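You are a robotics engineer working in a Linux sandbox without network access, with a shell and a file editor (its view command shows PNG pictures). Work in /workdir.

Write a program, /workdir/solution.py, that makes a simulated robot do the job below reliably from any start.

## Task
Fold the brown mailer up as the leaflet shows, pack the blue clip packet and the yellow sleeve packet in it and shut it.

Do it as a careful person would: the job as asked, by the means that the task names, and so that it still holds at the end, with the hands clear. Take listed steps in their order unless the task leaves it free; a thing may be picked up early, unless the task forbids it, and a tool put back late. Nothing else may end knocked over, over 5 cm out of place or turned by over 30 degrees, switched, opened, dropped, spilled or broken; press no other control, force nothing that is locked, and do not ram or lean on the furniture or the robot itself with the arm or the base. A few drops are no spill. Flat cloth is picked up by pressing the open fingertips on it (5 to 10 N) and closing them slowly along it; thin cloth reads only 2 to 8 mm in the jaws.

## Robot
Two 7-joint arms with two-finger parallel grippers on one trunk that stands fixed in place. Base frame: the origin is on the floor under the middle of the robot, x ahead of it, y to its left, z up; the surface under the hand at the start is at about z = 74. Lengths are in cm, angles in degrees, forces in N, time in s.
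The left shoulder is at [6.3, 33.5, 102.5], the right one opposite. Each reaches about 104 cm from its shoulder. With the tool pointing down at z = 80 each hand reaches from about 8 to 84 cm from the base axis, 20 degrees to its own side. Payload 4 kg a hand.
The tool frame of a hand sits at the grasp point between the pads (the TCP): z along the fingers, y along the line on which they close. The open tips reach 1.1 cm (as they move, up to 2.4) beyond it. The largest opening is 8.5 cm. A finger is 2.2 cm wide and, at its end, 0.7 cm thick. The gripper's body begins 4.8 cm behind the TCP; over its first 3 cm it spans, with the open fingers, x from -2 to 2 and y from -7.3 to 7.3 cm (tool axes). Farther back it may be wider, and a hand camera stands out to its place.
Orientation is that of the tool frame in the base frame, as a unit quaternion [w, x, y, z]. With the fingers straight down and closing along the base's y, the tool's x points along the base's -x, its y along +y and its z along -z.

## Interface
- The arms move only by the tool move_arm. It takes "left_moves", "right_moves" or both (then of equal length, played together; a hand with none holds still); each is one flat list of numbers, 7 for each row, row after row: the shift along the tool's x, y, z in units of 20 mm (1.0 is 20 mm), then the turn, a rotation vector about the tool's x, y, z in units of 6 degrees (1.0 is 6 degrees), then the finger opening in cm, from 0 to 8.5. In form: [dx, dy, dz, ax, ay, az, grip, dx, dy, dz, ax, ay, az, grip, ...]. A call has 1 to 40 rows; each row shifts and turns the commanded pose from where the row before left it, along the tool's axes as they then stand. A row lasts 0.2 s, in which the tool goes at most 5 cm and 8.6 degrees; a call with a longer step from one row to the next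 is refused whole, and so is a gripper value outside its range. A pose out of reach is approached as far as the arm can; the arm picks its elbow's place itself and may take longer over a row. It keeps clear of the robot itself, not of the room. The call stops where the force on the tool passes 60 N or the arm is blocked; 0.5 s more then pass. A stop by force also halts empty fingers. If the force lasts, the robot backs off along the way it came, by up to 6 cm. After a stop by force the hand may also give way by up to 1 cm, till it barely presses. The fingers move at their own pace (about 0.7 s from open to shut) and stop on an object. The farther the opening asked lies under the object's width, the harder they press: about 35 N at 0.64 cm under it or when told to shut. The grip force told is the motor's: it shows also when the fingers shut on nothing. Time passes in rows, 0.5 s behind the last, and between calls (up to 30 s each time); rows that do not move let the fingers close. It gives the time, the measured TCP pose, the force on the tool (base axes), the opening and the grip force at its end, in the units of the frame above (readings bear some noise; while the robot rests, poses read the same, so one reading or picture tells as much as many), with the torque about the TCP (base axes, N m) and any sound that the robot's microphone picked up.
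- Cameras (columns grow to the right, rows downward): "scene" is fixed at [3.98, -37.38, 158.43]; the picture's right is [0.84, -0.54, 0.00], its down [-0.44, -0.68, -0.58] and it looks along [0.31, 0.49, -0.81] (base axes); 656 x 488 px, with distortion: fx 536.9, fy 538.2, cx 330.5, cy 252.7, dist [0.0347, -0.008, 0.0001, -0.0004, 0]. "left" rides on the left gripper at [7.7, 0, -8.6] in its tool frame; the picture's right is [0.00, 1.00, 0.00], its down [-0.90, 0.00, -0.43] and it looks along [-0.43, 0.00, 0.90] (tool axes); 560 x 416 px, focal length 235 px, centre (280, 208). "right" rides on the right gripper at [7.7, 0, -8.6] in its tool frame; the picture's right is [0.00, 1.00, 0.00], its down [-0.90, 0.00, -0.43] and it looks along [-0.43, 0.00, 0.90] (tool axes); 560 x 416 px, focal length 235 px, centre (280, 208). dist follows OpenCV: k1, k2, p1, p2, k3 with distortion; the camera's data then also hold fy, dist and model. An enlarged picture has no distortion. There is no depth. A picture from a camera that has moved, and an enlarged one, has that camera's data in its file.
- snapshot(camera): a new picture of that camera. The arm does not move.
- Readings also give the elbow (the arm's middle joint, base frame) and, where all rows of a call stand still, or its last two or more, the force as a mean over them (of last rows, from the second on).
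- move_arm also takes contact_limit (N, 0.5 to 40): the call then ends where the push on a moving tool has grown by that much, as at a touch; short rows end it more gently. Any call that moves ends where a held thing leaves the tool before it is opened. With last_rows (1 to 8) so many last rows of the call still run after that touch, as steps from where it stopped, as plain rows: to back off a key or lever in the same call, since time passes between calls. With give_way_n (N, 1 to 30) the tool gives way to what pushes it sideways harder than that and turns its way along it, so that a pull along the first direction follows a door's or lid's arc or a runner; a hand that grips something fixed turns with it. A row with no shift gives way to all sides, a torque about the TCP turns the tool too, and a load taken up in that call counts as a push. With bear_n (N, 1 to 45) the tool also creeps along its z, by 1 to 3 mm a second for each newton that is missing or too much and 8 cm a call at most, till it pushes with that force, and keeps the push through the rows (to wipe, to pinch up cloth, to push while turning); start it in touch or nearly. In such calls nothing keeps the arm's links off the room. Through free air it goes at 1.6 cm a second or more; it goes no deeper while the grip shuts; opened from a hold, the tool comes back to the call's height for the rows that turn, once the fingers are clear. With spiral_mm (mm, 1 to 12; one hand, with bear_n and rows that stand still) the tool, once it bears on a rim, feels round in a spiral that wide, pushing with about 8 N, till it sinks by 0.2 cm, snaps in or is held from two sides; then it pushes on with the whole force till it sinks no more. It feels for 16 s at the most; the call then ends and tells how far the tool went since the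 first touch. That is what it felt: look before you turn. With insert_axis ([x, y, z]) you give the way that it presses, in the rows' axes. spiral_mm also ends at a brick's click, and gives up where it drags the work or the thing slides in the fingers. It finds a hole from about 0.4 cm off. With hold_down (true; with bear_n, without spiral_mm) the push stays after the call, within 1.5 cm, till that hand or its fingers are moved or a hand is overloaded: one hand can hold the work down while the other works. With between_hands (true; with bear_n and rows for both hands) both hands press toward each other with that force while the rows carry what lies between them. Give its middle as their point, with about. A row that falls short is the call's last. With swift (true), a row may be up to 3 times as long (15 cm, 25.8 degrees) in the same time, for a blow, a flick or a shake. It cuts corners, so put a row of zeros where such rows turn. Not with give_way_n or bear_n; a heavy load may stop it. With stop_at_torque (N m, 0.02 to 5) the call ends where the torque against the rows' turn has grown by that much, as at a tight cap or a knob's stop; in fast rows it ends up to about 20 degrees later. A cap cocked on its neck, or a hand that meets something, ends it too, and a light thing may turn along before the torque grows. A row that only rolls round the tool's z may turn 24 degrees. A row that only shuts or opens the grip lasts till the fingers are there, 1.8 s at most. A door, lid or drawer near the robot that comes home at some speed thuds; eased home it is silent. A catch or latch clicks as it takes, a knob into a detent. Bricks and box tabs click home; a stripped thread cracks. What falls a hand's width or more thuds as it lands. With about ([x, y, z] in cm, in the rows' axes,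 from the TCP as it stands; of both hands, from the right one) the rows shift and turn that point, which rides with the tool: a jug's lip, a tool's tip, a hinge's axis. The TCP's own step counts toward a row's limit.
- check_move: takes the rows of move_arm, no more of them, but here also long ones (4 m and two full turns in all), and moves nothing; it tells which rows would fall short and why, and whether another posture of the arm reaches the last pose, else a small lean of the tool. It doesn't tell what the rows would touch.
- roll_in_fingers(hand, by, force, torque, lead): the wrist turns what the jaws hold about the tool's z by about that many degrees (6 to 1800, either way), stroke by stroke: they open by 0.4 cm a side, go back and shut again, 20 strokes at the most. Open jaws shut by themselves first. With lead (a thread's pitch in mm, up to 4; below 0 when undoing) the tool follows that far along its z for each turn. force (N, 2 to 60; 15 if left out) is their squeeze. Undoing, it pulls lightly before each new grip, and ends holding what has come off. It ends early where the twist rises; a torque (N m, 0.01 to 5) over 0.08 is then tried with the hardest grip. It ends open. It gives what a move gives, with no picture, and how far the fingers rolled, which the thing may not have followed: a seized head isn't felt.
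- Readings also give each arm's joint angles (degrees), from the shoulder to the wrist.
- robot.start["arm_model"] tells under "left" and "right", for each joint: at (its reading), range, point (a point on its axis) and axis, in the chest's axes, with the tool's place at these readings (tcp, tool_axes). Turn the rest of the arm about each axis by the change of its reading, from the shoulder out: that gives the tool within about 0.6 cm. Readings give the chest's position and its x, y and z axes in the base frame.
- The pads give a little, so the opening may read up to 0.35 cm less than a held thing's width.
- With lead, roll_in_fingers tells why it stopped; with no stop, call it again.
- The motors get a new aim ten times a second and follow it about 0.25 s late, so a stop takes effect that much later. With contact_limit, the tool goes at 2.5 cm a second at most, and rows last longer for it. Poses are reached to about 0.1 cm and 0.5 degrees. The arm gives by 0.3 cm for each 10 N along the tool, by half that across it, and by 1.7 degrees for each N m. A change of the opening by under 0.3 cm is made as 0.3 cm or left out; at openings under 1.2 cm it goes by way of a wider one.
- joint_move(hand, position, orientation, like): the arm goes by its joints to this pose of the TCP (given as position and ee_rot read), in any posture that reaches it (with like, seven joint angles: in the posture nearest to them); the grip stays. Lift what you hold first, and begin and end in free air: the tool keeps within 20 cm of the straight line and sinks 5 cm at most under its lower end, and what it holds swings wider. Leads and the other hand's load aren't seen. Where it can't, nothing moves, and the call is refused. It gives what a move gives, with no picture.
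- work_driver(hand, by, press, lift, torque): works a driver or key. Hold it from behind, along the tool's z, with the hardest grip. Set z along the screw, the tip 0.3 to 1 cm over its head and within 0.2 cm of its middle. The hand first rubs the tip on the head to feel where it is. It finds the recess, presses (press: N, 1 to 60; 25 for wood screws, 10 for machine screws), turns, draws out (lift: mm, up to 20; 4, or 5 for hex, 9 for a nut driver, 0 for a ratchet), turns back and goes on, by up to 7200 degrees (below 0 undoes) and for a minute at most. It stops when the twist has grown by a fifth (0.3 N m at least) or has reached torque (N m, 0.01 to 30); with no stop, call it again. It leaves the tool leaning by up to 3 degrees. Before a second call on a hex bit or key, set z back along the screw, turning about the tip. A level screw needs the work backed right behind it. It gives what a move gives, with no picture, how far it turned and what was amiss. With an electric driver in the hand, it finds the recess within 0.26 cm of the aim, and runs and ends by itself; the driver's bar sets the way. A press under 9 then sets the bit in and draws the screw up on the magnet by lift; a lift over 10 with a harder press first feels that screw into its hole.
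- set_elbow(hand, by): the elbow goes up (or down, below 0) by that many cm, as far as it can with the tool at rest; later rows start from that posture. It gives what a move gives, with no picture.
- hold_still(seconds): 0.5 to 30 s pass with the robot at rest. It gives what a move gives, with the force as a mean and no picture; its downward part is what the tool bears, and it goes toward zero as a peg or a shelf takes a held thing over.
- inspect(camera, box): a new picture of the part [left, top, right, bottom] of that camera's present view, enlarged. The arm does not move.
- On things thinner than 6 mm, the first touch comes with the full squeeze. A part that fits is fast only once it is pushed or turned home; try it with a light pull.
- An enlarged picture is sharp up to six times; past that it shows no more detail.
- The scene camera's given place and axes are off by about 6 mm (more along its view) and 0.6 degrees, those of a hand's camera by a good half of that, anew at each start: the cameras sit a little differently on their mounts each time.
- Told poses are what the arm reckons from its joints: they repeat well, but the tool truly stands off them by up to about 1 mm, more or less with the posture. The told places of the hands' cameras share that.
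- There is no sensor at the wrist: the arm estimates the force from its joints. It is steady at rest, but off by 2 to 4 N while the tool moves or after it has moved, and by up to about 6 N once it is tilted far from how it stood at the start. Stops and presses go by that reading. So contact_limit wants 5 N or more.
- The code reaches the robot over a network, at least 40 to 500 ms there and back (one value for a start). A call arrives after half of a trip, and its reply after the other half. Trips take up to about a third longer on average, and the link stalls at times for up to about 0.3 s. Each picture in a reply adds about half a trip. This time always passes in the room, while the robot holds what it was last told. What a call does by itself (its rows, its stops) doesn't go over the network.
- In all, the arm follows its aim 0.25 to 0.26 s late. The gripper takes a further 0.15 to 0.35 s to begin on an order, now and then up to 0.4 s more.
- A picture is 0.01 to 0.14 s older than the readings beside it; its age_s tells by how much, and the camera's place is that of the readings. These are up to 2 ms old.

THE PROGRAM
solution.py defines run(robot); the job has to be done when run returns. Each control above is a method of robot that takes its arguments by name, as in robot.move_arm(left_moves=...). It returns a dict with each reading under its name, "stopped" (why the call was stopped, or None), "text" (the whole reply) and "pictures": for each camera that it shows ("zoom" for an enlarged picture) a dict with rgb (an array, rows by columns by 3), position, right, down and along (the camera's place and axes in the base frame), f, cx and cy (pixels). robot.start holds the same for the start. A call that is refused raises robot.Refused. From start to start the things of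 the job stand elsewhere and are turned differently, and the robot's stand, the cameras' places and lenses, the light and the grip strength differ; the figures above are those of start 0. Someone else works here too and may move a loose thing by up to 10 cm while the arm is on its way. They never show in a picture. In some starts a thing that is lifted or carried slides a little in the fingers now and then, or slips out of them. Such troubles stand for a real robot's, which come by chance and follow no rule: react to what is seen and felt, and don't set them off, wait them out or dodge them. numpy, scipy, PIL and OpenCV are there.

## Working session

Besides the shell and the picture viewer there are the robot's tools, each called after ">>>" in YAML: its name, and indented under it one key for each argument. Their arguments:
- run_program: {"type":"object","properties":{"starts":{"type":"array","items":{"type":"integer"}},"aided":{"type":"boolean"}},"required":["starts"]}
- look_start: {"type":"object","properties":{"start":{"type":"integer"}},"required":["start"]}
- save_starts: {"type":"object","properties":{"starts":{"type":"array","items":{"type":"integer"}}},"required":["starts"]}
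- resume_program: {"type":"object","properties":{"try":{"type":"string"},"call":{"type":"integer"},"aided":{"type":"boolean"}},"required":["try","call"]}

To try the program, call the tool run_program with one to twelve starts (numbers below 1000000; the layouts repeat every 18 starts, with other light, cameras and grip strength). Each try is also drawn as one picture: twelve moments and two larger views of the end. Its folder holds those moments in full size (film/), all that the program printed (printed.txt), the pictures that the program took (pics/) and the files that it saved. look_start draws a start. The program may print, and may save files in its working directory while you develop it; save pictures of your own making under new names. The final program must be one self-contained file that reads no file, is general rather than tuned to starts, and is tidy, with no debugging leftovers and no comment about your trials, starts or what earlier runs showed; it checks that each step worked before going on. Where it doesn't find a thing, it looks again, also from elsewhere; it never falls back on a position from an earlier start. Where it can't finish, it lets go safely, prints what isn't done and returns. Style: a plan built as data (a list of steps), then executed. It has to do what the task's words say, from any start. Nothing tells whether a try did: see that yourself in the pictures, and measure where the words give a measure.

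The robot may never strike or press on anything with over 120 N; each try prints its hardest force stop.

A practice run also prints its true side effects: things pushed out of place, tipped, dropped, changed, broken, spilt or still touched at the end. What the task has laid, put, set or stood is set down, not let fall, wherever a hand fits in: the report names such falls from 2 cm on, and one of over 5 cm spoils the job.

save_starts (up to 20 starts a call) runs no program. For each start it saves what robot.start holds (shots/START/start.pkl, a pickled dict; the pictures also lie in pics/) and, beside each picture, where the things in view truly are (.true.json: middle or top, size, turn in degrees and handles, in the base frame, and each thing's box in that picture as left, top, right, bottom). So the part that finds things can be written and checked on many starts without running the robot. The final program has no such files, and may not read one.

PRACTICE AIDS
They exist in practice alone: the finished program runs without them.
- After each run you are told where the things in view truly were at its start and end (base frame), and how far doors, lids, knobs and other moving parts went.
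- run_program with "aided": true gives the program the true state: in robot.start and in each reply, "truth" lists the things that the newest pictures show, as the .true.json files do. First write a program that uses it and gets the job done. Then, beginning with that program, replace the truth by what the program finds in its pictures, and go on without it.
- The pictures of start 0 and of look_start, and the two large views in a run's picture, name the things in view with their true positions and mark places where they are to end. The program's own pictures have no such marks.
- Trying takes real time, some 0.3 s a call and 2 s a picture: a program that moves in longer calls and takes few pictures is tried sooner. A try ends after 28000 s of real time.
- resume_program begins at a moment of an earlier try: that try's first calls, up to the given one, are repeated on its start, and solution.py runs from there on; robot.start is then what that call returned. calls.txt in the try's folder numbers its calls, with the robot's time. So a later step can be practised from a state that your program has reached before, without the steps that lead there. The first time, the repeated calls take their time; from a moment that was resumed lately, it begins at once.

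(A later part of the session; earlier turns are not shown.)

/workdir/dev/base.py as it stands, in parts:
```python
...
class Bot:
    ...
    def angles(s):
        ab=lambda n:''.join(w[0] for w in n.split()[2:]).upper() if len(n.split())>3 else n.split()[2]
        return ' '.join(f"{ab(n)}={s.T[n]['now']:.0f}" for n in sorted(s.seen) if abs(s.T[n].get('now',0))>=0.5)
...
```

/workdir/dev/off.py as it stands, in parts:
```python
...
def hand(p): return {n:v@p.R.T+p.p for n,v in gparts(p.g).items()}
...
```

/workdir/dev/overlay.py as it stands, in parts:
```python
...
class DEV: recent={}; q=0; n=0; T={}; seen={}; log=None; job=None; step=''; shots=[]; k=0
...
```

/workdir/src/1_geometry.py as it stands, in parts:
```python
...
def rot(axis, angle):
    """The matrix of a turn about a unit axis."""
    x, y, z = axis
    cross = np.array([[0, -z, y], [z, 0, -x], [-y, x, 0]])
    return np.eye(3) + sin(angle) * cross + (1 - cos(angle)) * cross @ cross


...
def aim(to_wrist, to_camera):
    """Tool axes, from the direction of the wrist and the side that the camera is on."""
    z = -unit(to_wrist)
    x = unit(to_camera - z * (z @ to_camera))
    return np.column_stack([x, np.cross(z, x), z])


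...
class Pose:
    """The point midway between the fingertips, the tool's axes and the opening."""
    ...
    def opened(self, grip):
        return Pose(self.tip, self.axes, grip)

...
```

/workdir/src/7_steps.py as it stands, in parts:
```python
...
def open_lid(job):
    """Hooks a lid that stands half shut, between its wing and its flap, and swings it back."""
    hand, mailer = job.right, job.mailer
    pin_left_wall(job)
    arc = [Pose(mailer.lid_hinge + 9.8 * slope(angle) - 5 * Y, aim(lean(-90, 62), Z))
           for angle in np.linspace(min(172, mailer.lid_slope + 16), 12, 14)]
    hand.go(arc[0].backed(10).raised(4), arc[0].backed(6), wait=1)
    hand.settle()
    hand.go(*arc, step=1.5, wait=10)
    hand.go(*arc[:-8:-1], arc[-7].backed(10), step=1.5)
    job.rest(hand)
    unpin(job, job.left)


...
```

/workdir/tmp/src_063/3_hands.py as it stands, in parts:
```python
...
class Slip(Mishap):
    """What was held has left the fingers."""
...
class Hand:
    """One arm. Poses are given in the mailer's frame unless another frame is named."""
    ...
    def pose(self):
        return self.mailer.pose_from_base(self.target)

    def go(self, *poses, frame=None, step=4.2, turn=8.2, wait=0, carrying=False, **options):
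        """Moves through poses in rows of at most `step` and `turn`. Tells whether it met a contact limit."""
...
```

>>> resume_program:
  try: "063_start64"
  call: 280
  aided: true

```text
start 64: the program ran to its end; ended at 804 s after 96 calls; force stops 0; side effects: none; picture: runs/064_start64/film.png
truly, at the start (base frame, cm): brown mailer middle [39.0, 18.7, 74.1], turned -91.0 degrees; blue clip packet middle [45.9, -17.6, 76.2], turned -109.0 degrees; brown mailer inside top [39.4, 18.6, 74.3], turned -91.0 degrees; yellow sleeve packet middle [37.4, -14.7, 76.2], turned -109.0 degrees; brown mailer left lid wing middle [55.2, 28.3, 74.1], turned to 0.0 degrees (shut 90.0, open 0.0); brown mailer left back ear middle [47.1, 29.3, 74.1], turned to 0.0 degrees (shut 90.0, open 0.0); spares work board middle [40.7, -15.8, 74.7], turned -109.0 degrees; brown mailer left wall top middle [39.2, 33.7, 74.1], turned to -0.0 degrees (shut 90.0, open 0.0); brown mailer left inner wall middle [39.3, 36.9, 74.1], turned to -0.0 degrees (shut 90.0, open 0.0); brown mailer left outer wall middle [39.2, 30.5, 74.1], turned to -0.0 degrees (shut 90.0, open 0.0); brown mailer lid middle [55.1, 18.4, 74.1], turned to -0.0 degrees (shut 90.0, open 0.0); brown mailer back wall middle [47.2, 18.5, 74.1], turned to -0.0 degrees (shut 90.0, open 0.0); brown mailer tuck flap middle [62.6, 18.3, 74.1], turned to -0.0 degrees (shut 90.0, open 0.0); brown mailer right inner wall middle [38.8, 0.4, 74.1], turned to -0.0 degrees (shut 90.0, open 0.0); brown mailer left front ear middle [31.2, 29.5, 74.1], turned to -0.0 degrees (shut 90.0, open 0.0); brown mailer right wall top middle [38.8, 3.6, 74.1], turned to -0.0 degrees (shut 90.0, open 0.0)
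truly, at the end (base frame, cm): brown mailer middle [43.5, 20.4, 74.1], turned -80.0 degrees; brown mailer left wall top middle [42.0, 28.8, 80.0], turned to 94.3 degrees (shut 90.0, open 0.0); brown mailer right wall top middle [44.9, 12.0, 80.0], turned to 91.5 degrees (shut 90.0, open 0.0); brown mailer left outer wall middle [41.9, 29.1, 77.1], turned to 89.6 degrees (shut 90.0, open 0.0); brown mailer left lid wing middle [42.3, 27.7, 77.7], turned to 99.0 degrees (shut 90.0, open 0.0); brown mailer left inner wall middle [42.0, 28.4, 77.1], turned to 85.0 degrees (shut 90.0, open 0.0); brown mailer right outer wall middle [45.0, 11.7, 77.1], turned to 89.5 degrees (shut 90.0, open 0.0); brown mailer right lid wing middle [44.8, 13.2, 77.7], turned to 99.9 degrees (shut 90.0, open 0.0); brown mailer right inner wall middle [44.9, 12.4, 77.2], turned to 87.8 degrees (shut 90.0, open 0.0); brown mailer right front ear middle [42.0, 11.5, 77.0], turned to 89.4 degrees (shut 90.0, open 0.0); brown mailer lid middle [43.5, 20.4, 79.8], turned to 91.5 degrees (shut 90.0, open 0.0); brown mailer front wall middle [38.3, 19.5, 77.1], turned to 89.4 degrees (shut 90.0, open 0.0); brown mailer tuck flap middle [38.6, 19.6, 77.0], turned to 88.0 degrees (shut 90.0, open 0.0); brown mailer back wall middle [48.5, 21.3, 77.1], turned to 91.0 degrees (shut 90.0, open 0.0); mailer leaflet middle [75.7, 7.6, 87.3], turned -96.0 degrees; spares work board middle [40.7, -15.8, 74.7], turned -109.0 degrees
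truly, parts that move: brown mailer left lid wing turns from 90 (shut) to 0 (open) degrees: 0 at the start, 0 to 167.6 on the way, 99 at the end; brown mailer left back ear turns from 90 (shut) to 0 (open) degrees: 0 at the start, -76.6 to 165.9 on the way, 89.8 at the end; brown mailer left wall top turns from 90 (shut) to 0 (open) degrees: -0 at the start, -0 to 99.5 on the way, 94.3 at the end; brown mailer left inner wall turns from 90 (shut) to 0 (open) degrees: -0 at the start, -0.2 to 108.3 on the way, 85 at the end; brown mailer left outer wall turns from 90 (shut) to 0 (open) degrees: -0 at the start, -0 to 90.6 on the way, 89.6 at the end; brown mailer lid turns from 90 (shut) to 0 (open) degrees: -0 at the start, -86.2 to 91.5 on the way, 91.5 at the end; brown mailer back wall turns from 90 (shut) to 0 (open) degrees: -0 at the start, -0 to 160.6 on the way, 91 at the end; brown mailer tuck flap turns from 90 (shut) to 0 (open) degrees: -0 at the start, -0 to 110.7 on the way, 88 at the end
The mailer is folded, packed and shut.
```

```bash
cd /workdir; sed -n '/^## 14/,$p' runs/064_start64/log.txt | sed -E 's/ q\([^)]*\) s-?[0-9]+//; s/ (lfe|lbe|rfe|rbe|lo|lt|li|ro|rt|ri|FR|BA)=-?[0-9]+//g' | cut -c1-190 | tail -95
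```

```text
~ tray yellow u[-3.95  4.03] v[-5.77 -0.32]
= 14 pack the yellow packet @300 x1 ok t664 (42.2,20.5,6.1) LI=-40 FL=53 lw=101 rw=100
## 15 shut the lid @318
= + open the lid again @318 x0 ok t664 (42.2,20.5,6.1) LI=-40 FL=53 lw=101 rw=100
= + make room for the lid @318 x0 ok t664 (42.2,20.5,6.1) LI=-40 FL=53 lw=101 rw=100
~ tray blue u[-4.1   4.23] v[0.29 5.78]
= + pack the blue packet @318 x0 ok t664 (42.2,20.5,6.1) LI=-40 FL=53 lw=101 rw=100
~ tray yellow u[-3.95  4.03] v[-5.77 -0.32]
= + pack the yellow packet @318 x0 ok t664 (42.2,20.5,6.1) LI=-40 FL=53 lw=101 rw=100
= + fold the left wing @318 x0 ok t664 (42.2,20.5,6.1) LI=-40 FL=53 lw=101 rw=100
= + fold the flap @318 x0 ok t664 (42.2,20.5,6.1) LI=-40 FL=53 lw=101 rw=100
= + fold the right wing @318 x0 ok t664 (42.2,20.5,6.1) LI=-40 FL=53 lw=101 rw=100
# try 1 shut the lid at (42.2,20.5,6.1) LI=-40 FL=53 lw=101 rw=100
319 move t671 l15 (0.03,9.17,7.69) F(1,1,0) w7.1/0 M(0.1,0.0)y-0 LI=-40 FL=53 lw=99 rw=100
320 snap t671
~ @320 check True 0.1s d(-0.0,0.0,-0.2) q0.99 err(-0.11,0.05,-0.41) 
321 move t672 l1 (-0.06,9.14,6.33) F(0,-1,-0) w7.1/0 M(0.1,-0.0)y0 LI=-40 FL=53 lw=99
322 move t674 l3 (0.05,9.13,5.89) F(-2,-0,29) w7.1/14 M(0.1,-0.0)y0 LI=-40 FL=53 lw=99
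323 snap t674
~ @323 check True 0.1s d(0.0,0.0,0.0) q0.99 err(-0.10,0.06,-0.41) 
324 move t678 Hl(9.10,5.90)36 r18 (15.32,-0.56,17.84) F(2,-3,0) w4.6/0 M(0.1,-0.0)y0 LI=-40 FL=53 lw=99 rw=100
325 move t685 Hl(9.12,5.90)35 r27 (-4.74,-0.47,8.70) F(1,-2,2) w4.5/0 M(0.1,-0.0)y0 LI=68 FL=54 lw=99 rw=100
326 move t686 Hl(9.12,5.90)35 r3 (-4.73,-0.46,7.66) F(-0,-2,4) w8.0/1 M(0.1,-0.0)y0 LI=70 FL=53 lw=99 rw=100
327 move t689 Hl(9.12,5.90)35 r12 (-5.04,-0.49,6.36) F(1,-1,3) w8.0/1 M(0.1,-0.0)y0 LI=82 FL=53 lw=99 rw=100
328 move t694 Hl(9.12,5.90)35 r18 (-5.11,-14.40,20.27) F(1,-1,1) w8.0/0 M(0.1,-0.0)y0 LI=46 FL=53 lw=99 rw=100
329 move t698 Hl(9.12,5.90)35 r13 (2.22,-17.09,26.62) F(2,-3,-3) w8.3/0 M(0.1,-0.1)y0 LI=46 FL=53 lw=99 rw=100
330 move t698 l2 (0.03,9.13,6.59) F(1,-1,0) w6.8/0 M(0.1,-0.1)y0 LI=46 FL=53 lw=99 rw=100 STOP stopped in row 2 (left hand): the held thing left the tool; the commanded pose is now the measu
331 move t699 l1 (-0.02,9.14,8.10) F(1,-0,-0) w7.1/0 M(0.1,-0.1)y0 LI=46 FL=53 lw=99 rw=100
332 move t701 l4 (0.03,9.12,19.12) F(1,-1,-0) w7.1/0 M(0.1,-0.1)y0 LI=46 FL=53 lw=99 rw=100
333 move t704 l13 (-2.13,16.34,25.62) F(1,-1,-0) w8.5/0 M(0.1,-0.1)y0 LI=46 FL=53 lw=99 rw=100
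334 snap t704
335 snap t704
~ @335 track True 3.7s d(0.0,-0.1,0.2) q1.00 err(-0.12,0.00,-0.05) 
# try 1 open the lid again at (42.2,20.4,6.1) LI=46 FL=51 lw=99 rw=100
336 move t712 l15 (-0.11,9.14,7.59) F(1,-0,-1) w6.9/0 M(0.1,-0.0)y-0 LI=46 FL=53 lw=99 rw=100
337 snap t712
~ @337 check True 0.1s d(0.0,0.1,-0.1) q1.00 err(-0.08,0.10,-0.15) 
338 move t714 l1 (0.07,9.17,6.29) F(0,-1,0) w6.9/0 M(0.0,-0.1)y-0 LI=46 FL=53 lw=99 rw=100
339 move t716 l3 (0.13,9.09,5.91) F(-2,1,31) w7.1/12 M(0.0,-0.1)y-0 LI=46 FL=53 lw=99 rw=100
340 snap t716
~ @340 check True 0.1s d(-0.0,-0.0,-0.0) q0.99 err(-0.10,0.09,-0.17) 
341 move t720 Hl(9.15,5.88)35 r15 (-3.73,-10.28,13.26) F(3,-5,-2) w0.0/31 M(0.0,-0.1)y-0 LI=46 FL=53 lw=99 rw=100
342 move t729 Hl(8.97,5.85)36 r40 (14.71,-5.07,8.13) F(1,-6,-1) w0.0/29 M(1.0,-0.2)y4t1 LI=-86 FL=53 lw=99 rw=152
343 move t734 Hl(9.13,5.85)36 r20 (7.29,-13.91,20.30) F(4,-5,-3) w0.0/31 M(1.0,-0.2)y4t1 LI=-47 FL=53 lw=99 rw=100
344 move t737 Hl(9.12,5.85)36 r13 (2.33,-17.36,26.74) F(2,-3,-1) w8.5/0 M(1.0,-0.2)y4t1 LI=-47 FL=53 lw=99
345 move t738 l2 (0.08,9.10,6.46) F(-1,-1,0) w6.8/0 M(1.0,-0.2)y4 LI=-47 FL=53 lw=99 STOP stopped in row 2 (left hand): the held thing left the tool; the commanded pose is now the measured o
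346 move t739 l1 (0.18,9.09,8.10) F(1,-0,0) w7.1/0 M(1.0,-0.2)y4 LI=-47 FL=53 lw=99 rw=100
347 move t741 l4 (0.11,9.11,19.19) F(2,0,1) w7.1/0 M(1.0,-0.2)y4 LI=-47 FL=53 lw=99 rw=100
348 move t744 l13 (-2.35,16.37,25.58) F(1,-2,1) w8.5/0 M(1.0,-0.2)y4 FL=53 lw=99 rw=100
349 snap t744
350 snap t744
~ @350 track True 4.6s d(1.0,-0.2,3.5) q0.98 err(-0.08,0.03,-0.27) 
= + open the lid again @335 x1 ok t744 (43.2,20.4,9.5) LI=-48 FL=53 lw=100 rw=100
= + make room for the lid @350 x0 ok t744 (43.2,20.4,9.5) LI=-48 FL=53 lw=100 rw=100
~ tray blue u[-4.2   4.04] v[0.38 5.8 ]
= + pack the blue packet @350 x0 ok t744 (43.2,20.4,9.5) LI=-48 FL=53 lw=100 rw=100
~ tray yellow u[-3.94  3.98] v[-5.8 -0.3]
= + pack the yellow packet @350 x0 ok t744 (43.2,20.4,9.5) LI=-48 FL=53 lw=100 rw=100
= + fold the left wing @350 x0 ok t744 (43.2,20.4,9.5) LI=-48 FL=53 lw=100 rw=100
= + fold the flap @350 x0 ok t744 (43.2,20.4,9.5) LI=-48 FL=53 lw=100 rw=100
= + fold the right wing @350 x0 ok t744 (43.2,20.4,9.5) LI=-48 FL=53 lw=100 rw=100
# try 2 shut the lid at (43.2,20.4,9.5) LI=-48 FL=53 lw=100 rw=100
351 move t753 l15 (-0.01,9.07,7.69) F(1,0,0) w7.1/0 M(0.1,-0.0)y1 LI=-47 FL=53 lw=99 rw=100
352 snap t753
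~ @352 check True 0.1s d(0.0,0.1,-0.1) q0.99 err(-0.07,0.09,-0.38) 
353 move t754 l1 (-0.03,9.19,6.36) F(2,0,-0) w7.1/0 M(0.1,-0.1)y1 LI=-47 FL=53 lw=99
354 move t756 l3 (0.09,9.14,5.89) F(-2,0,32) w7.1/13 M(0.1,-0.1)y1 LI=-47 FL=53 lw=99
355 snap t756
~ @355 check True 0.1s d(0.0,0.0,0.0) q0.99 err(-0.08,0.10,-0.36) 
356 move t761 Hl(9.15,5.90)35 r19 (16.91,-0.47,16.48) F(2,-2,0) w4.6/0 M(0.1,-0.1)y1 LI=-47 FL=53 lw=99 rw=100
357 move t766 Hl(9.15,5.89)35 r23 (-1.60,-0.55,12.74) F(-1,-2,2) w4.7/1 M(0.1,-0.1)y1 LI=43 FL=73 lw=99 rw=100
358 move t768 Hl(9.15,5.89)35 r3 (-1.85,-0.54,11.20) F(-2,-1,3) w4.0/1 M(0.1,-0.1)y1 LI=49 FL=91 lw=99 rw=100
359 move t769 Hl(9.15,5.89)34 r2 (-1.24,-0.53,10.75) F(-4,-3,5) w3.6/2 M(0.2,-0.1)y1 LI=50 FL=111 lw=99 rw=100
360 move t771 Hl(9.15,5.88)34 r2 (-1.73,-0.52,9.49) F(-4,-4,3) w3.9/2 M(0.2,-0.1)y1 LI=60 FL=109 lw=99 rw=100
361 move t772 Hl(9.16,5.88)35 r2 (-2.07,-0.49,8.44) F(-4,-1,3) w3.9/2 M(0.2,-0.1)y1 LI=67 FL=109 lw=99 rw=100
362 move t773 Hl(9.16,5.88)34 r2 (-2.25,-0.49,7.49) F(-4,-2,2) w4.6/2 M(0.2,-0.1)y1 LI=74 FL=101 lw=99 rw=100
363 move t775 Hl(9.15,5.88)34 r1 (-2.94,-0.59,7.40) F(-1,-2,1) w6.0/0 M(0.2,-0.1)y1 LI=73 FL=101 lw=99 rw=100
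364 move t776 Hl(9.15,5.88)34 r3 (-4.61,-0.54,7.55) F(0,-1,1) w8.1/0 M(0.2,-0.1)y1 LI=73 FL=101 lw=99 rw=100
365 move t778 Hl(9.15,5.88)34 r2 (-5.41,-0.51,7.10) F(0,-0,2) w8.5/0 M(0.2,-0.1)y1 LI=81 FL=98 lw=99 rw=100
366 move t779 Hl(9.15,5.87)34 r2 (-5.53,-0.52,6.22) F(1,-1,5) w8.5/0 M(0.2,-0.1)y1 LI=92 FL=88 lw=99 rw=100
367 hold t790
368 move t791 Hl(9.15,5.87)34 r2 (-5.51,-0.58,7.00) F(0,-1,1) w8.5/0 M(0.2,-0.1)y1 LI=92 FL=88 lw=99 rw=100
369 move t793 Hl(9.15,5.87)34 r6 (-5.57,-14.49,18.07) F(0,-1,-0) w8.5/0 M(0.2,-0.1)y1 LI=92 FL=88 lw=99
370 move t796 Hl(9.15,5.87)34 r13 (2.41,-17.26,26.85) F(2,-3,-1) w8.5/0 M(0.3,-0.1)y1 LI=92 FL=88 lw=99 rw=100
371 move t797 l2 (0.01,9.12,6.55) F(0,-0,-1) w6.9/0 M(0.3,-0.1)y1 LI=92 FL=88 lw=99 rw=100 STOP stopped in row 2 (left hand): the held thing left the tool; the commanded pose is now the meas
372 move t798 l1 (0.12,9.13,8.05) F(1,0,0) w6.9/0 M(0.3,-0.1)y1 LI=92 FL=88 lw=99 rw=100
373 move t800 l4 (0.12,9.08,19.10) F(1,-0,-0) w6.9/0 M(0.3,-0.1)y1 LI=92 FL=88 lw=99 rw=100
374 move t803 l12 (-2.24,16.30,25.59) F(1,-1,-1) w8.5/0 M(0.3,-0.1)y1 lw=99 rw=100
375 snap t803
376 snap t803
! @376 track True 5.8s d(0.1,-0.1,0.3) q1.00 err(-0.11,0.02,-0.18) LI=4
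= 15 shut the lid @318 x2 ok t803 (43.3,20.4,9.8) LI=95 FL=80 lw=100 rw=99
## 16 press the lid home @376
= 16 press the lid home @376 x0 ok t803 (43.3,20.4,9.8) LI=95 FL=80 lw=100 rw=99
! The mailer is folded, packed and shut.
```

View /workdir/runs/064_start64/film.png

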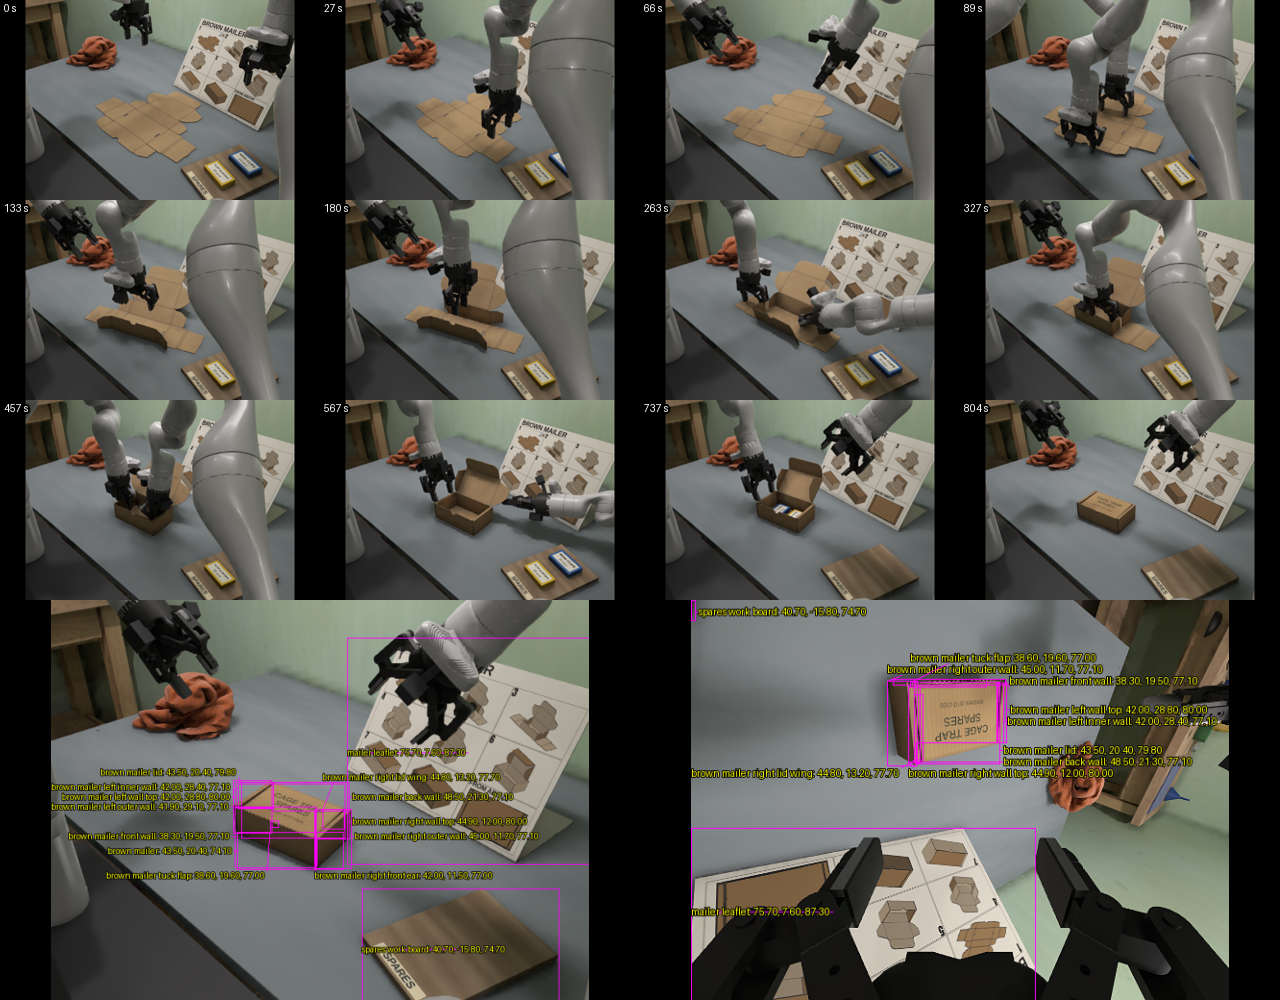

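```bash
cd /workdir; sed -i 's/np.linspace(min(172, mailer.lid_slope + 16), 12, 14)/np.linspace(min(172, mailer.lid_slope + 16), 22, 14)/' src/7_steps.py; cat > tmp/x_b.py <<'E'

# the blue packet is let fall over the tray, askew; the first shut is reversed; the lid is pressed once more
_sd=set_down; _n=[0,0,0]
def set_down(hand,pose):
    _n[0]+=1
    if _n[0]>1: return _sd(hand,pose)
    p=Pose((0.3,-1.0,7.5),rot(Z,25)@aim(Z,-X),pose.grip); hand.go(p,wait=2); hand.go(p.opened(7),wait=3)
    raise Slip('test')
_rd=Hand.reading
def _reading(s,w):
    r=_rd(s,w)
    if w=='force' and s.name=='right' and 'shut' in DEV.step and _n[1]==0 and sys._getframe(1).f_code.co_name=='advance':
        _n[2]+=1
        if _n[2]==6: _n[1]=1; return [0,0,20]
    return r
import sys
Hand.reading=_reading
_bp=build_plan
def build_plan():
    P=_bp(); c=[0]
    def done(job): c[0]+=1; return c[0]>1 and job.mailer.angles['lid']>85
    return P[:-1]+[P[-1]._replace(done=done)]
E
./build.py from=63/64:13 exp=tmp/x_b.py
```

```text
resume 063_start64 call 280
```

>>> resume_program:
  try: "063_start64"
  call: 280
  aided: true

```text
start 64: the program ran to its end; ended at 782 s after 102 calls; force stops 0; side effects: clip packet was dropped, not set down; blue clip packet was let fall 5 cm into its place; picture: runs/065_start64/film.png
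truly, at the start (base frame, cm): brown mailer middle [39.0, 18.7, 74.1], turned -91.0 degrees; blue clip packet middle [45.9, -17.6, 76.2], turned -109.0 degrees; brown mailer inside top [39.4, 18.6, 74.3], turned -91.0 degrees; yellow sleeve packet middle [37.4, -14.7, 76.2], turned -109.0 degrees; brown mailer left lid wing middle [55.2, 28.3, 74.1], turned to 0.0 degrees (shut 90.0, open 0.0); brown mailer left back ear middle [47.1, 29.3, 74.1], turned to 0.0 degrees (shut 90.0, open 0.0); spares work board middle [40.7, -15.8, 74.7], turned -109.0 degrees; brown mailer left wall top middle [39.2, 33.7, 74.1], turned to -0.0 degrees (shut 90.0, open 0.0); brown mailer left inner wall middle [39.3, 36.9, 74.1], turned to -0.0 degrees (shut 90.0, open 0.0); brown mailer left outer wall middle [39.2, 30.5, 74.1], turned to -0.0 degrees (shut 90.0, open 0.0); brown mailer lid middle [55.1, 18.4, 74.1], turned to -0.0 degrees (shut 90.0, open 0.0); brown mailer back wall middle [47.2, 18.5, 74.1], turned to -0.0 degrees (shut 90.0, open 0.0); brown mailer tuck flap middle [62.6, 18.3, 74.1], turned to -0.0 degrees (shut 90.0, open 0.0); brown mailer right inner wall middle [38.8, 0.4, 74.1], turned to -0.0 degrees (shut 90.0, open 0.0); brown mailer left front ear middle [31.2, 29.5, 74.1], turned to -0.0 degrees (shut 90.0, open 0.0); brown mailer right wall top middle [38.8, 3.6, 74.1], turned to -0.0 degrees (shut 90.0, open 0.0)
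truly, at the end (base frame, cm): brown mailer middle [41.3, 24.0, 74.1], turned -94.0 degrees; blue clip packet middle [41.4, 22.9, 75.1], turned 19.0 degrees; brown mailer inside top [41.7, 24.0, 74.3], turned -94.0 degrees; yellow sleeve packet middle [41.1, 21.0, 76.8], turned -4.0 degrees; brown mailer right lid wing middle [47.5, 16.2, 85.3], turned to 99.3 degrees (shut 90.0, open 0.0); brown mailer left lid wing middle [48.4, 30.9, 85.3], turned to 99.1 degrees (shut 90.0, open 0.0); brown mailer left wall top middle [41.8, 32.5, 80.0], turned to 94.1 degrees (shut 90.0, open 0.0); brown mailer tuck flap middle [52.1, 23.3, 90.3], turned to 53.0 degrees (shut 90.0, open 0.0); brown mailer right wall top middle [40.8, 15.5, 80.0], turned to 92.0 degrees (shut 90.0, open 0.0); brown mailer left outer wall middle [41.9, 32.8, 77.1], turned to 89.6 degrees (shut 90.0, open 0.0); brown mailer left front ear middle [38.9, 32.7, 77.0], turned to 89.7 degrees (shut 90.0, open 0.0); brown mailer left inner wall middle [41.8, 32.1, 77.1], turned to 85.2 degrees (shut 90.0, open 0.0); brown mailer lid middle [49.6, 23.5, 83.9], turned to -39.6 degrees (shut 90.0, open 0.0); brown mailer right outer wall middle [40.7, 15.2, 77.1], turned to 89.5 degrees (shut 90.0, open 0.0); brown mailer right back ear middle [43.6, 15.3, 77.0], turned to 89.4 degrees (shut 90.0, open 0.0); brown mailer right inner wall middle [40.8, 15.9, 77.2], turned to 87.3 degrees (shut 90.0, open 0.0)
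truly, parts that move: brown mailer left lid wing turns from 90 (shut) to 0 (open) degrees: 0 at the start, 0 to 99.2 on the way, 99.1 at the end; brown mailer left back ear turns from 90 (shut) to 0 (open) degrees: 0 at the start, 0 to 0 on the way, 0 at the end; brown mailer left wall top turns from 90 (shut) to 0 (open) degrees: -0 at the start, -0 to 94.1 on the way, 94.1 at the end; brown mailer left inner wall turns from 90 (shut) to 0 (open) degrees: -0 at the start, -0 to 85.2 on the way, 85.2 at the end; brown mailer left outer wall turns from 90 (shut) to 0 (open) degrees: -0 at the start, -0 to 89.6 on the way, 89.6 at the end; brown mailer lid turns from 90 (shut) to 0 (open) degrees: -0 at the start, -39.8 to -0 on the way, -39.6 at the end; brown mailer back wall turns from 90 (shut) to 0 (open) degrees: -0 at the start, -0 to 90.1 on the way, 90.1 at the end; brown mailer tuck flap turns from 90 (shut) to 0 (open) degrees: -0 at the start, -0 to 53 on the way, 53 at the end
Could not pack the blue packet this time: test
Could not pack the yellow packet this time: the packet met something on its way down
Not done: pack the yellow packet; shut the lid; press the lid home
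```

```bash
cd /workdir; cat > dev/short.sh <<'E'
#!/bin/bash
sed -E 's/ q\([^)]*\) s-?[0-9]+//; s/ (lfe|lbe|rfe|rbe|lo|lt|li|ro|rt|ri|FR|BA)=-?[0-9]+//g; s/STOP stopped in row [0-9]+ \((left|right) hand\): the held.*/LEFT/' | grep -v " snap t\| x0 ok" | cut -c1-${W:-170}
E
chmod +x dev/short.sh; cat runs/065_start64/log.txt | dev/short.sh | grep -v "^~ @" | sed -E 's/ LI=-4[0-9]//; s/ (lw=99|rw=100|FL=53)//g' | head -130
```

```text
## 13 pack the blue packet @280
# try 1 pack the blue packet at (42.1,20.4,6.2) lw=101
281 move t601 r16 (-0.22,-38.30,8.76) F(-0,0,0) w7.7/0 M(0.2,0.0)y-0 b(-0.3,-38.2,2.2)y65t0 y(-8.5,-34.4,2.2)y65t0
~ blue (45.8,-17.6,71.2,75.4) true [45.9, -17.6, 76.2] -109.0 t0
283 move t606 r4 (-0.49,-38.19,2.20) F(0,-1,0) w7.7/0 M(0.2,0.0)y-0 b(-0.3,-38.2,2.2)y65t0 y(-8.5,-34.4,2.2)y65t0
284 move t609 r7 (-0.53,-38.22,1.92) F(1,-0,1) w5.0/37 M(0.2,0.0)y-0 b(-0.4,-38.0,2.2)y65t0 y(-8.5,-34.4,2.2)y65t0
285 move t610 r2 (-0.49,-38.19,4.56) F(1,-1,-0) w5.0/37 M(0.2,0.0)y-0 b(-0.4,-38.0,4.9)y65t0 y(-8.5,-34.4,2.2)y65t0
286 move t614 r17 (-2.19,-14.04,8.11) F(1,0,-0) w5.0/38 M(0.2,0.0)y-0 b(-2.4,-14.0,8.4)y-0t0 y(-8.5,-34.4,2.2)y65t0
288 move t616 r6 (0.05,-0.07,8.06) F(0,-1,-1) w5.0/38 M(0.2,0.1)y-0 b(-0.1,-0.1,8.4)y-0t0 y(-8.6,-34.3,2.2)y65t0
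~ slide blue [-0.09 -0.32  0.73] true [-0.11 -0.04 -0.16] t0
291 move t618 r2 (0.34,1.76,8.10) F(1,-1,-1) w5.0/37 M(0.1,0.1)y-0 b(0.2,1.7,8.4)y-0t11 y(-8.7,-34.2,2.2)y65t0
292 move t620 r6 (0.38,-1.04,7.58) F(-1,-1,1) w5.0/38 M(0.1,0.1)y-0 b(0.3,-1.1,7.9)y25t0 y(-8.7,-34.2,2.2)y65t0
293 move t622 r5 (0.39,-1.03,7.54) F(-1,-1,0) w7.0/0 M(0.3,0.1)y1 b(0.5,-1.2,1.1)y24t0 y(-8.7,-34.2,2.2)y65t0
! Could not pack the blue packet this time: test
294 move t623 l2 (-2.21,16.33,25.63) F(-0,-1,-1) w8.5/0 Hr(-1.03,7.54)0 M(0.3,0.1)y1 b(0.5,-1.2,1.1)y24t0 y(-8.7,-34.2,2.2)y65t0
295 move t624 r3 (0.37,-1.04,7.48) F(-1,-1,1) w8.5/0 M(0.3,0.1)y1 rw=99 b(0.5,-1.2,1.1)y24t0 y(-8.7,-34.2,2.2)y65t0
296 move t627 r8 (0.41,-0.99,22.00) F(-1,-1,2) w8.5/0 M(0.3,0.1)y1 rw=99 b(0.5,-1.2,1.1)y24t0 y(-8.7,-34.2,2.2)y65t0
297 move t629 r7 (2.26,-17.34,26.79) F(1,-2,-0) w8.5/0 M(0.3,0.1)y1 rw=99 b(0.5,-1.2,1.1)y24t0 y(-8.7,-34.2,2.2)y65t0
~ tray blue u[-4.26  4.53] v[-5.15  2.77]
# try 2 pack the blue packet at (42.4,20.4,6.7) lw=101 rw=99
~ tray blue u[-4.26  4.53] v[-5.15  2.77]
300 move t634 r9 (-0.14,0.04,8.35) F(1,-2,1) w8.5/0 M(0.1,-0.0)y0 rw=99 b(0.2,-1.3,1.1)y23t0 y(-9.1,-34.3,2.2)y64t0
~ blue (43.0,19.1,29.5,74.3) true [42.8, 19.2, 75.1] 30.0 t0
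302 move t636 r3 (0.34,-1.31,7.51) F(1,-1,0) w2.0/0 M(0.1,-0.0)y0 rw=99 b(0.2,-1.3,1.1)y23t0 y(-9.1,-34.3,2.2)y64t0
303 move t639 r3 (0.29,-1.30,2.31) F(0,-1,-0) w2.0/0 M(0.1,-0.0)y0 rw=99 b(0.2,-1.3,1.1)y23t0 y(-9.1,-34.3,2.2)y64t0
304 move t640 r3 (0.32,-1.27,2.00) F(-2,-4,9) w2.0/1 M(0.1,-0.0)y0 rw=99 b(0.2,-1.3,1.1)y23t0 y(-9.1,-34.3,2.2)y64t0
305 move t642 r8 (0.16,3.09,1.99) F(0,-5,8) w2.0/1 M(0.1,3.1)y-8 rw=99 b(0.1,1.8,1.1)y15t0 y(-9.1,-34.3,2.2)y64t0
306 move t644 r2 (0.08,3.15,7.44) F(1,-0,-1) w2.0/0 M(0.1,3.1)y-8 rw=99 b(0.1,1.8,1.1)y15t0 y(-9.1,-34.3,2.2)y64t0
307 move t646 r8 (2.27,-17.29,26.23) F(3,-4,-2) w8.5/0 M(0.1,3.1)y-8 rw=99 b(0.1,1.8,1.1)y15t0 y(-9.1,-34.3,2.2)y64t0
! @309 track True 1.8s d(0.2,3.0,-7.6) q0.87 err(0.09,-0.05,0.03)
~ tray blue u[-4.17  4.58] v[-4.87  2.66]
= 13 pack the blue packet @280 x2 ok t646 (42.3,23.5,-1.0) LI=-39 FL=52 lw=100 rw=99
## 14 pack the yellow packet @309
# try 1 pack the yellow packet at (42.3,23.5,-1.0) LI=-39 FL=52 lw=100 rw=99
310 move t652 r16 (-3.98,-38.37,8.83) F(1,-1,0) w7.4/0 M(-0.1,0.0)y-0 rw=99 b(0.1,-1.3,1.1)y23t0 y(-4.2,-38.2,2.2)y72t0
~ yellow (37.3,-14.7,71.1,75.4) true [37.4, -14.7, 76.2] -109.0 t0
312 move t656 r5 (-4.45,-38.24,2.13) F(1,-2,-1) w7.4/0 M(-0.1,0.0)y-0 rw=99 b(0.1,-1.3,1.1)y23t0 y(-4.2,-38.2,2.2)y72t0
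313 move t659 r7 (-4.46,-38.26,1.79) F(1,-1,-0) w4.6/38 M(-0.1,0.0)y-0 rw=99 b(0.1,-1.3,1.1)y23t0 y(-4.4,-38.2,2.3)y72t0
314 move t660 r2 (-4.38,-38.19,4.47) F(1,-1,-0) w4.6/38 M(-0.1,0.0)y-0 rw=99 b(0.1,-1.3,1.1)y23t0 y(-4.3,-38.1,4.9)y72t0
315 move t664 r16 (-2.27,-14.00,8.05) F(1,-0,-1) w4.6/38 M(-0.1,0.0)y-0 rw=99 b(0.1,-1.3,1.1)y23t0 y(-2.3,-14.0,8.5)y-0t0
! @316 check True 0.1s d(-0.2,0.0,-0.1) q1.00 err(-0.12,-0.01,-0.12)
317 move t667 r7 (-0.02,0.06,7.99) F(1,-1,-0) w4.6/38 M(0.2,0.0)y0 rw=99 b(0.3,-1.3,1.1)y23t0 y(-0.0,0.0,8.4)y0t0
~ slide yellow [ 0.09 -0.25 -0.97] true [ 0.08 -0.05  0.01] t0
! @319 check True 0.0s d(0.0,-0.0,0.3) q0.99 err(-0.07,-0.04,0.14)
320 move t669 r2 (0.01,-2.14,8.00) F(-0,-1,-1) w4.6/38 M(0.1,0.0)y-0 rw=99 b(0.2,-1.3,1.1)y23t0 y(-0.1,-2.1,8.4)y-0t11
321 move t672 r5 (0.08,-3.14,2.80) F(-1,-1,2) w4.6/38 M(0.1,0.0)y-0 rw=99 b(0.2,-1.3,1.1)y23t0 y(0.1,-3.1,3.2)y-0t10 STOP stopped in row 5 (right hand)
322 move t678 r23 (-4.39,-38.21,7.12) F(1,-2,0) w4.6/38 M(0.1,0.0)y-0 rw=99 b(0.2,-1.3,1.1)y23t0 y(-4.3,-38.1,7.6)y72t1
323 move t680 r3 (-4.43,-38.29,2.99) F(1,-1,1) w4.6/38 M(0.1,0.0)y-0 rw=99 b(0.2,-1.3,1.1)y23t0 y(-4.4,-38.2,3.4)y72t1
324 move t682 r5 (-4.42,-38.24,1.87) F(0,-1,1) w4.6/38 M(0.1,0.0)y-0 rw=99 b(0.2,-1.3,1.1)y23t0 y(-4.4,-38.2,2.3)y72t1 STOP stopped in row 5 (right han
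325 move t684 r4 (-4.42,-38.22,1.79) F(1,-1,1) w5.5/0 M(0.1,0.0)y-0 rw=99 b(0.2,-1.3,1.1)y23t0 y(-4.3,-38.2,2.2)y72t0
326 move t685 r3 (-4.40,-38.14,10.78) F(0,0,1) w5.5/0 M(0.1,0.0)y-0 rw=99 b(0.2,-1.3,1.1)y23t0 y(-4.3,-38.2,2.2)y72t0
! Could not pack the yellow packet this time: the packet met something on its way down
327 move t686 l2 (-2.17,16.32,25.61) F(1,-1,0) w8.5/0 M(0.1,0.0)y-0 rw=99 b(0.2,-1.3,1.1)y23t0 y(-4.3,-38.2,2.2)y72t0
328 move t688 r3 (-4.38,-38.13,10.75) F(0,-0,0) w7.0/0 M(0.1,0.0)y-0 rw=99 b(0.2,-1.3,1.1)y23t0 y(-4.3,-38.2,2.2)y72t0
329 move t690 r6 (-4.45,-38.03,22.05) F(0,-1,1) w7.0/0 M(0.1,0.0)y-0 rw=99 b(0.2,-1.3,1.1)y23t0 y(-4.3,-38.2,2.2)y72t0
330 move t694 r15 (2.38,-17.26,26.74) F(3,-3,0) w8.4/0 M(0.1,0.0)y-0 rw=99 b(0.2,-1.3,1.1)y23t0 y(-4.3,-38.2,2.2)y72t0
# try 2 pack the yellow packet at (42.1,23.5,-1.1) lw=101 rw=99
333 move t700 r15 (-4.13,-38.41,8.85) F(1,-0,0) w7.3/0 M(0.1,-0.0)y0 rw=99 b(0.2,-1.3,1.1)y23t0 y(-4.1,-38.3,2.2)y72t0
~ yellow (37.0,-14.7,71.2,75.4) true [37.2, -14.7, 76.2] -109.0 t0
335 move t704 r5 (-4.25,-38.30,2.09) F(0,-1,-0) w7.3/0 M(0.1,-0.0)y0 rw=99 b(0.2,-1.3,1.1)y23t0 y(-4.1,-38.3,2.2)y72t0
336 move t706 r7 (-4.23,-38.27,1.83) F(-1,-2,-1) w4.6/37 M(0.1,-0.0)y0 rw=99 b(0.2,-1.3,1.1)y23t0 y(-4.2,-38.2,2.3)y72t0
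337 move t707 r2 (-4.27,-38.31,4.46) F(-0,-1,0) w4.6/38 M(0.1,-0.0)y0 rw=99 b(0.2,-1.3,1.1)y23t0 y(-4.2,-38.2,4.9)y72t0
338 move t711 r16 (-2.20,-13.97,8.16) F(1,-1,-1) w4.6/38 M(0.1,-0.0)y0 rw=99 b(0.2,-1.3,1.1)y23t0 y(-2.2,-14.0,8.6)y0t0
340 move t714 r6 (-0.03,0.09,8.11) F(-0,-0,-1) w4.6/38 M(0.1,0.0)y-0 rw=99 b(0.3,-1.3,1.1)y23t0 y(-0.1,0.1,8.6)y-0t0
~ slide yellow [ 0.02 -0.16 -0.25] true [-0.04  0.04  0.09] t0
343 move t716 r2 (0.13,-2.10,8.19) F(-0,-1,-1) w4.6/38 M(0.1,0.0)y-0 rw=99 b(0.2,-1.3,1.1)y23t0 y(0.1,-2.1,8.7)y-0t11
344 move t719 r5 (0.13,-3.06,2.75) F(-2,-1,7) w4.6/38 M(0.1,0.0)y-0 rw=99 b(0.2,-1.3,1.1)y23t0 y(0.1,-3.0,3.2)y-0t10
345 move t720 r5 (0.16,-3.06,2.76) F(-1,-1,2) w4.6/38 M(0.1,0.0)y-0 rw=99 b(0.2,-1.3,1.1)y23t0 y(0.1,-3.0,3.2)y-0t10 STOP stopped in row 2 (right hand): the force 
346 move t722 r4 (0.16,-3.19,2.62) F(-1,-0,0) w5.5/0 M(0.1,0.0)y-0 rw=99 b(0.2,-1.3,1.1)y23t0 y(0.2,-3.1,2.8)y-0t0
347 move t723 r3 (0.15,-1.44,11.46) F(1,-1,-0) w5.5/0 M(0.1,0.0)y-0 rw=99 b(0.2,-1.3,1.1)y23t0 y(0.2,-3.1,2.8)y-0t0
348 move t726 r7 (2.27,-17.22,26.79) F(3,-2,-1) w8.5/0 M(0.1,0.0)y-0 rw=99 b(0.2,-1.3,1.1)y23t0 y(0.2,-3.1,2.8)y-0t0
~ tray yellow u[-4.34  4.57] v[-7.49  0.26]
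# try 3 pack the yellow packet at (42.1,23.6,-1.1) lw=101 rw=99
~ tray yellow u[-4.34  4.57] v[-7.49  0.26]
351 move t731 r8 (-0.13,0.04,8.47) F(1,0,-0) w8.5/0 M(0.1,-0.1)y0 rw=99 b(0.2,-1.4,1.1)y23t0 y(0.2,-3.2,2.8)y0t0
~ yellow (42.8,20.1,3.0,74.3) true [42.2, 20.4, 76.8] -1.0 t0
353 move t734 r3 (0.70,-3.33,7.52) F(1,-1,1) w2.0/0 M(0.1,-0.1)y0 rw=99 b(0.2,-1.4,1.1)y23t0 y(0.2,-3.2,2.8)y0t0
354 move t736 r3 (0.71,-3.31,3.69) F(1,-3,2) w2.0/0 M(0.1,-0.1)y0 rw=99 b(0.2,-1.3,1.1)y23t0 y(0.2,-3.2,2.8)y0t0 STOP stopped in row 3 (right hand): the force on t
355 move t738 r3 (0.71,-3.26,3.68) F(-0,-5,8) w2.0/1 M(0.1,-0.1)y0 rw=99 b(0.3,-1.3,1.1)y23t0 y(0.2,-3.2,2.8)y0t0
356 move t739 r2 (0.29,-3.04,3.68) F(4,-3,7) w2.0/0 M(-0.3,0.1)y-1 rw=99 b(-0.1,-1.1,1.1)y22t0 y(-0.2,-3.0,2.8)y-1t0
357 move t740 r2 (0.07,-3.02,9.17) F(-0,-0,-0) w2.0/0 M(-0.3,0.1)y-1 rw=99 b(-0.1,-1.1,1.1)y22t0 y(-0.2,-3.0,2.8)y-1t0
358 move t742 r7 (2.29,-17.31,26.28) F(3,-2,-0) w8.5/0 M(-0.3,0.1)y-1 rw=99 b(-0.1,-1.1,1.1)y22t0 y(-0.2,-3.0,2.8)y-1t0
~ tray yellow u[-4.35  4.47] v[-7.35  0.28]
# try 4 pack the yellow packet at (41.8,23.7,-2.2) lw=101 rw=99
~ tray yellow u[-4.35  4.47] v[-7.35  0.28]
361 move t748 r8 (-0.09,0.12,8.54) F(1,-1,-1) w8.5/0 M(0.0,-0.0)y0 rw=99 b(0.3,-1.2,1.1)y23t0 y(0.2,-3.1,2.8)y0t0
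~ yellow (42.4,20.3,1.7,74.3) true [41.8, 20.6, 76.8] -2.0 t0
363 move t750 r3 (0.55,-3.19,7.62) F(0,-1,1) w2.0/0 M(0.0,-0.0)y0 rw=99 b(0.3,-1.2,1.1)y23t0 y(0.2,-3.1,2.8)y0t0
364 move t753 r3 (0.71,-3.21,3.71) F(1,-1,1) w2.0/1 M(0.0,-0.0)y0 rw=99 b(0.3,-1.2,1.1)y23t0 y(0.2,-3.1,2.8)y0t0 STOP stopped in row 3 (right hand): the forc
365 move t754 r3 (0.68,-3.18,3.70) F(-1,-3,8) w2.0/0 M(0.0,-0.0)y0 rw=99 b(0.3,-1.2,1.1)y23t0 y(0.2,-3.1,2.8)y0t0
366 move t756 r2 (0.21,-2.95,3.69) F(2,-1,7) w2.0/0 M(-0.4,0.2)y-1 rw=99 b(-0.1,-0.9,1.1)y21t0 y(-0.3,-2.8,2.8)y-1t0
367 move t757 r2 (0.02,-3.05,9.09) F(-0,-1,-1) w2.0/0 M(-0.4,0.2)y-1 rw=99 b(-0.1,-0.9,1.1)y21t0 y(-0.3,-2.8,2.8)y-1t0
368 move t760 r7 (2.26,-17.37,26.15) F(2,-2,-1) w8.5/0 M(-0.4,0.2)y-1 rw=99 b(-0.1,-0.9,1.1)y21t0 y(-0.3,-2.8,2.8)y-1t0
~ tray yellow u[-4.35  4.5 ] v[-7.3   0.38]
# try 5 pack the yellow packet at (41.4,23.9,-3.4) lw=100 rw=99
~ tray yellow u[-4.35  4.5 ] v[-7.3   0.38]
371 move t765 r8 (-0.11,0.02,8.37) F(-0,0,-0) w8.5/0 M(0.0,-0.0)y0 rw=99 b(0.3,-1.1,1.1)y22t0 y(0.1,-3.0,2.8)y0t0
~ yellow (42.1,20.5,0.3,74.3) true [41.3, 20.9, 76.8] -3.0 t0
373 move t767 r3 (0.87,-3.34,7.46) F(-1,-1,-0) w2.0/0 M(0.0,-0.0)y0 rw=99 b(0.3,-1.1,1.1)y22t0 y(0.1,-3.0,2.8)y0t0
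374 move t770 r3 (0.87,-3.27,3.69) F(0,-2,2) w2.0/0 M(0.0,-0.0)y0 rw=99 b(0.3,-1.1,1.1)y22t0 y(0.1,-3.0,2.8)y0t0 STOP stopped in row 3 (right hand): th
375 move t771 r3 (0.86,-3.23,3.68) F(1,-2,8) w2.0/0 M(0.0,-0.0)y0 rw=99 b(0.3,-1.1,1.1)y22t0 y(0.1,-3.0,2.8)y0t0
376 move t772 r2 (0.47,-3.14,3.68) F(4,-3,7) w2.0/0 M(-0.1,0.0)y-1 rw=99 b(0.1,-1.0,1.1)y22t0 y(-0.1,-3.0,2.8)y-1t0
377 move t774 r2 (0.09,-3.10,9.23) F(1,-1,1) w2.0/0 M(-0.1,0.0)y-1 rw=99 b(0.1,-1.0,1.1)y22t0 y(-0.1,-3.0,2.8)y-1t0
378 move t776 r7 (2.12,-17.26,26.36) F(2,-3,-2) w8.5/0 M(-0.1,0.0)y-1 rw=99 b(0.1,-1.0,1.1)y22t0 y(-0.1,-3.0,2.8)y-1t0
~ tray yellow u[-4.38  4.54] v[-7.28  0.47]
= 14 pack the yellow packet @309 x5 FAILED t776 (41.2,24.0,-3.8) lw=101 rw=99
381 move t780 r2 (2.26,-17.28,26.82) F(2,-3,-2) w8.5/0 M(0.1,-0.0)y-0 rw=99 b(0.3,-1.1,1.1)y23t0 y(0.1,-3.0,2.8)y-0t0
382 move t782 l2 (-2.23,16.40,25.68) F(1,0,0) w8.5/0 M(0.1,-0.0)y-0 rw=99 b(0.3,-1.1,1.1)y23t0 y(0.1,-3.0,2.8)y-0t0
! Not done: pack the yellow packet; shut the lid; press the lid home
```

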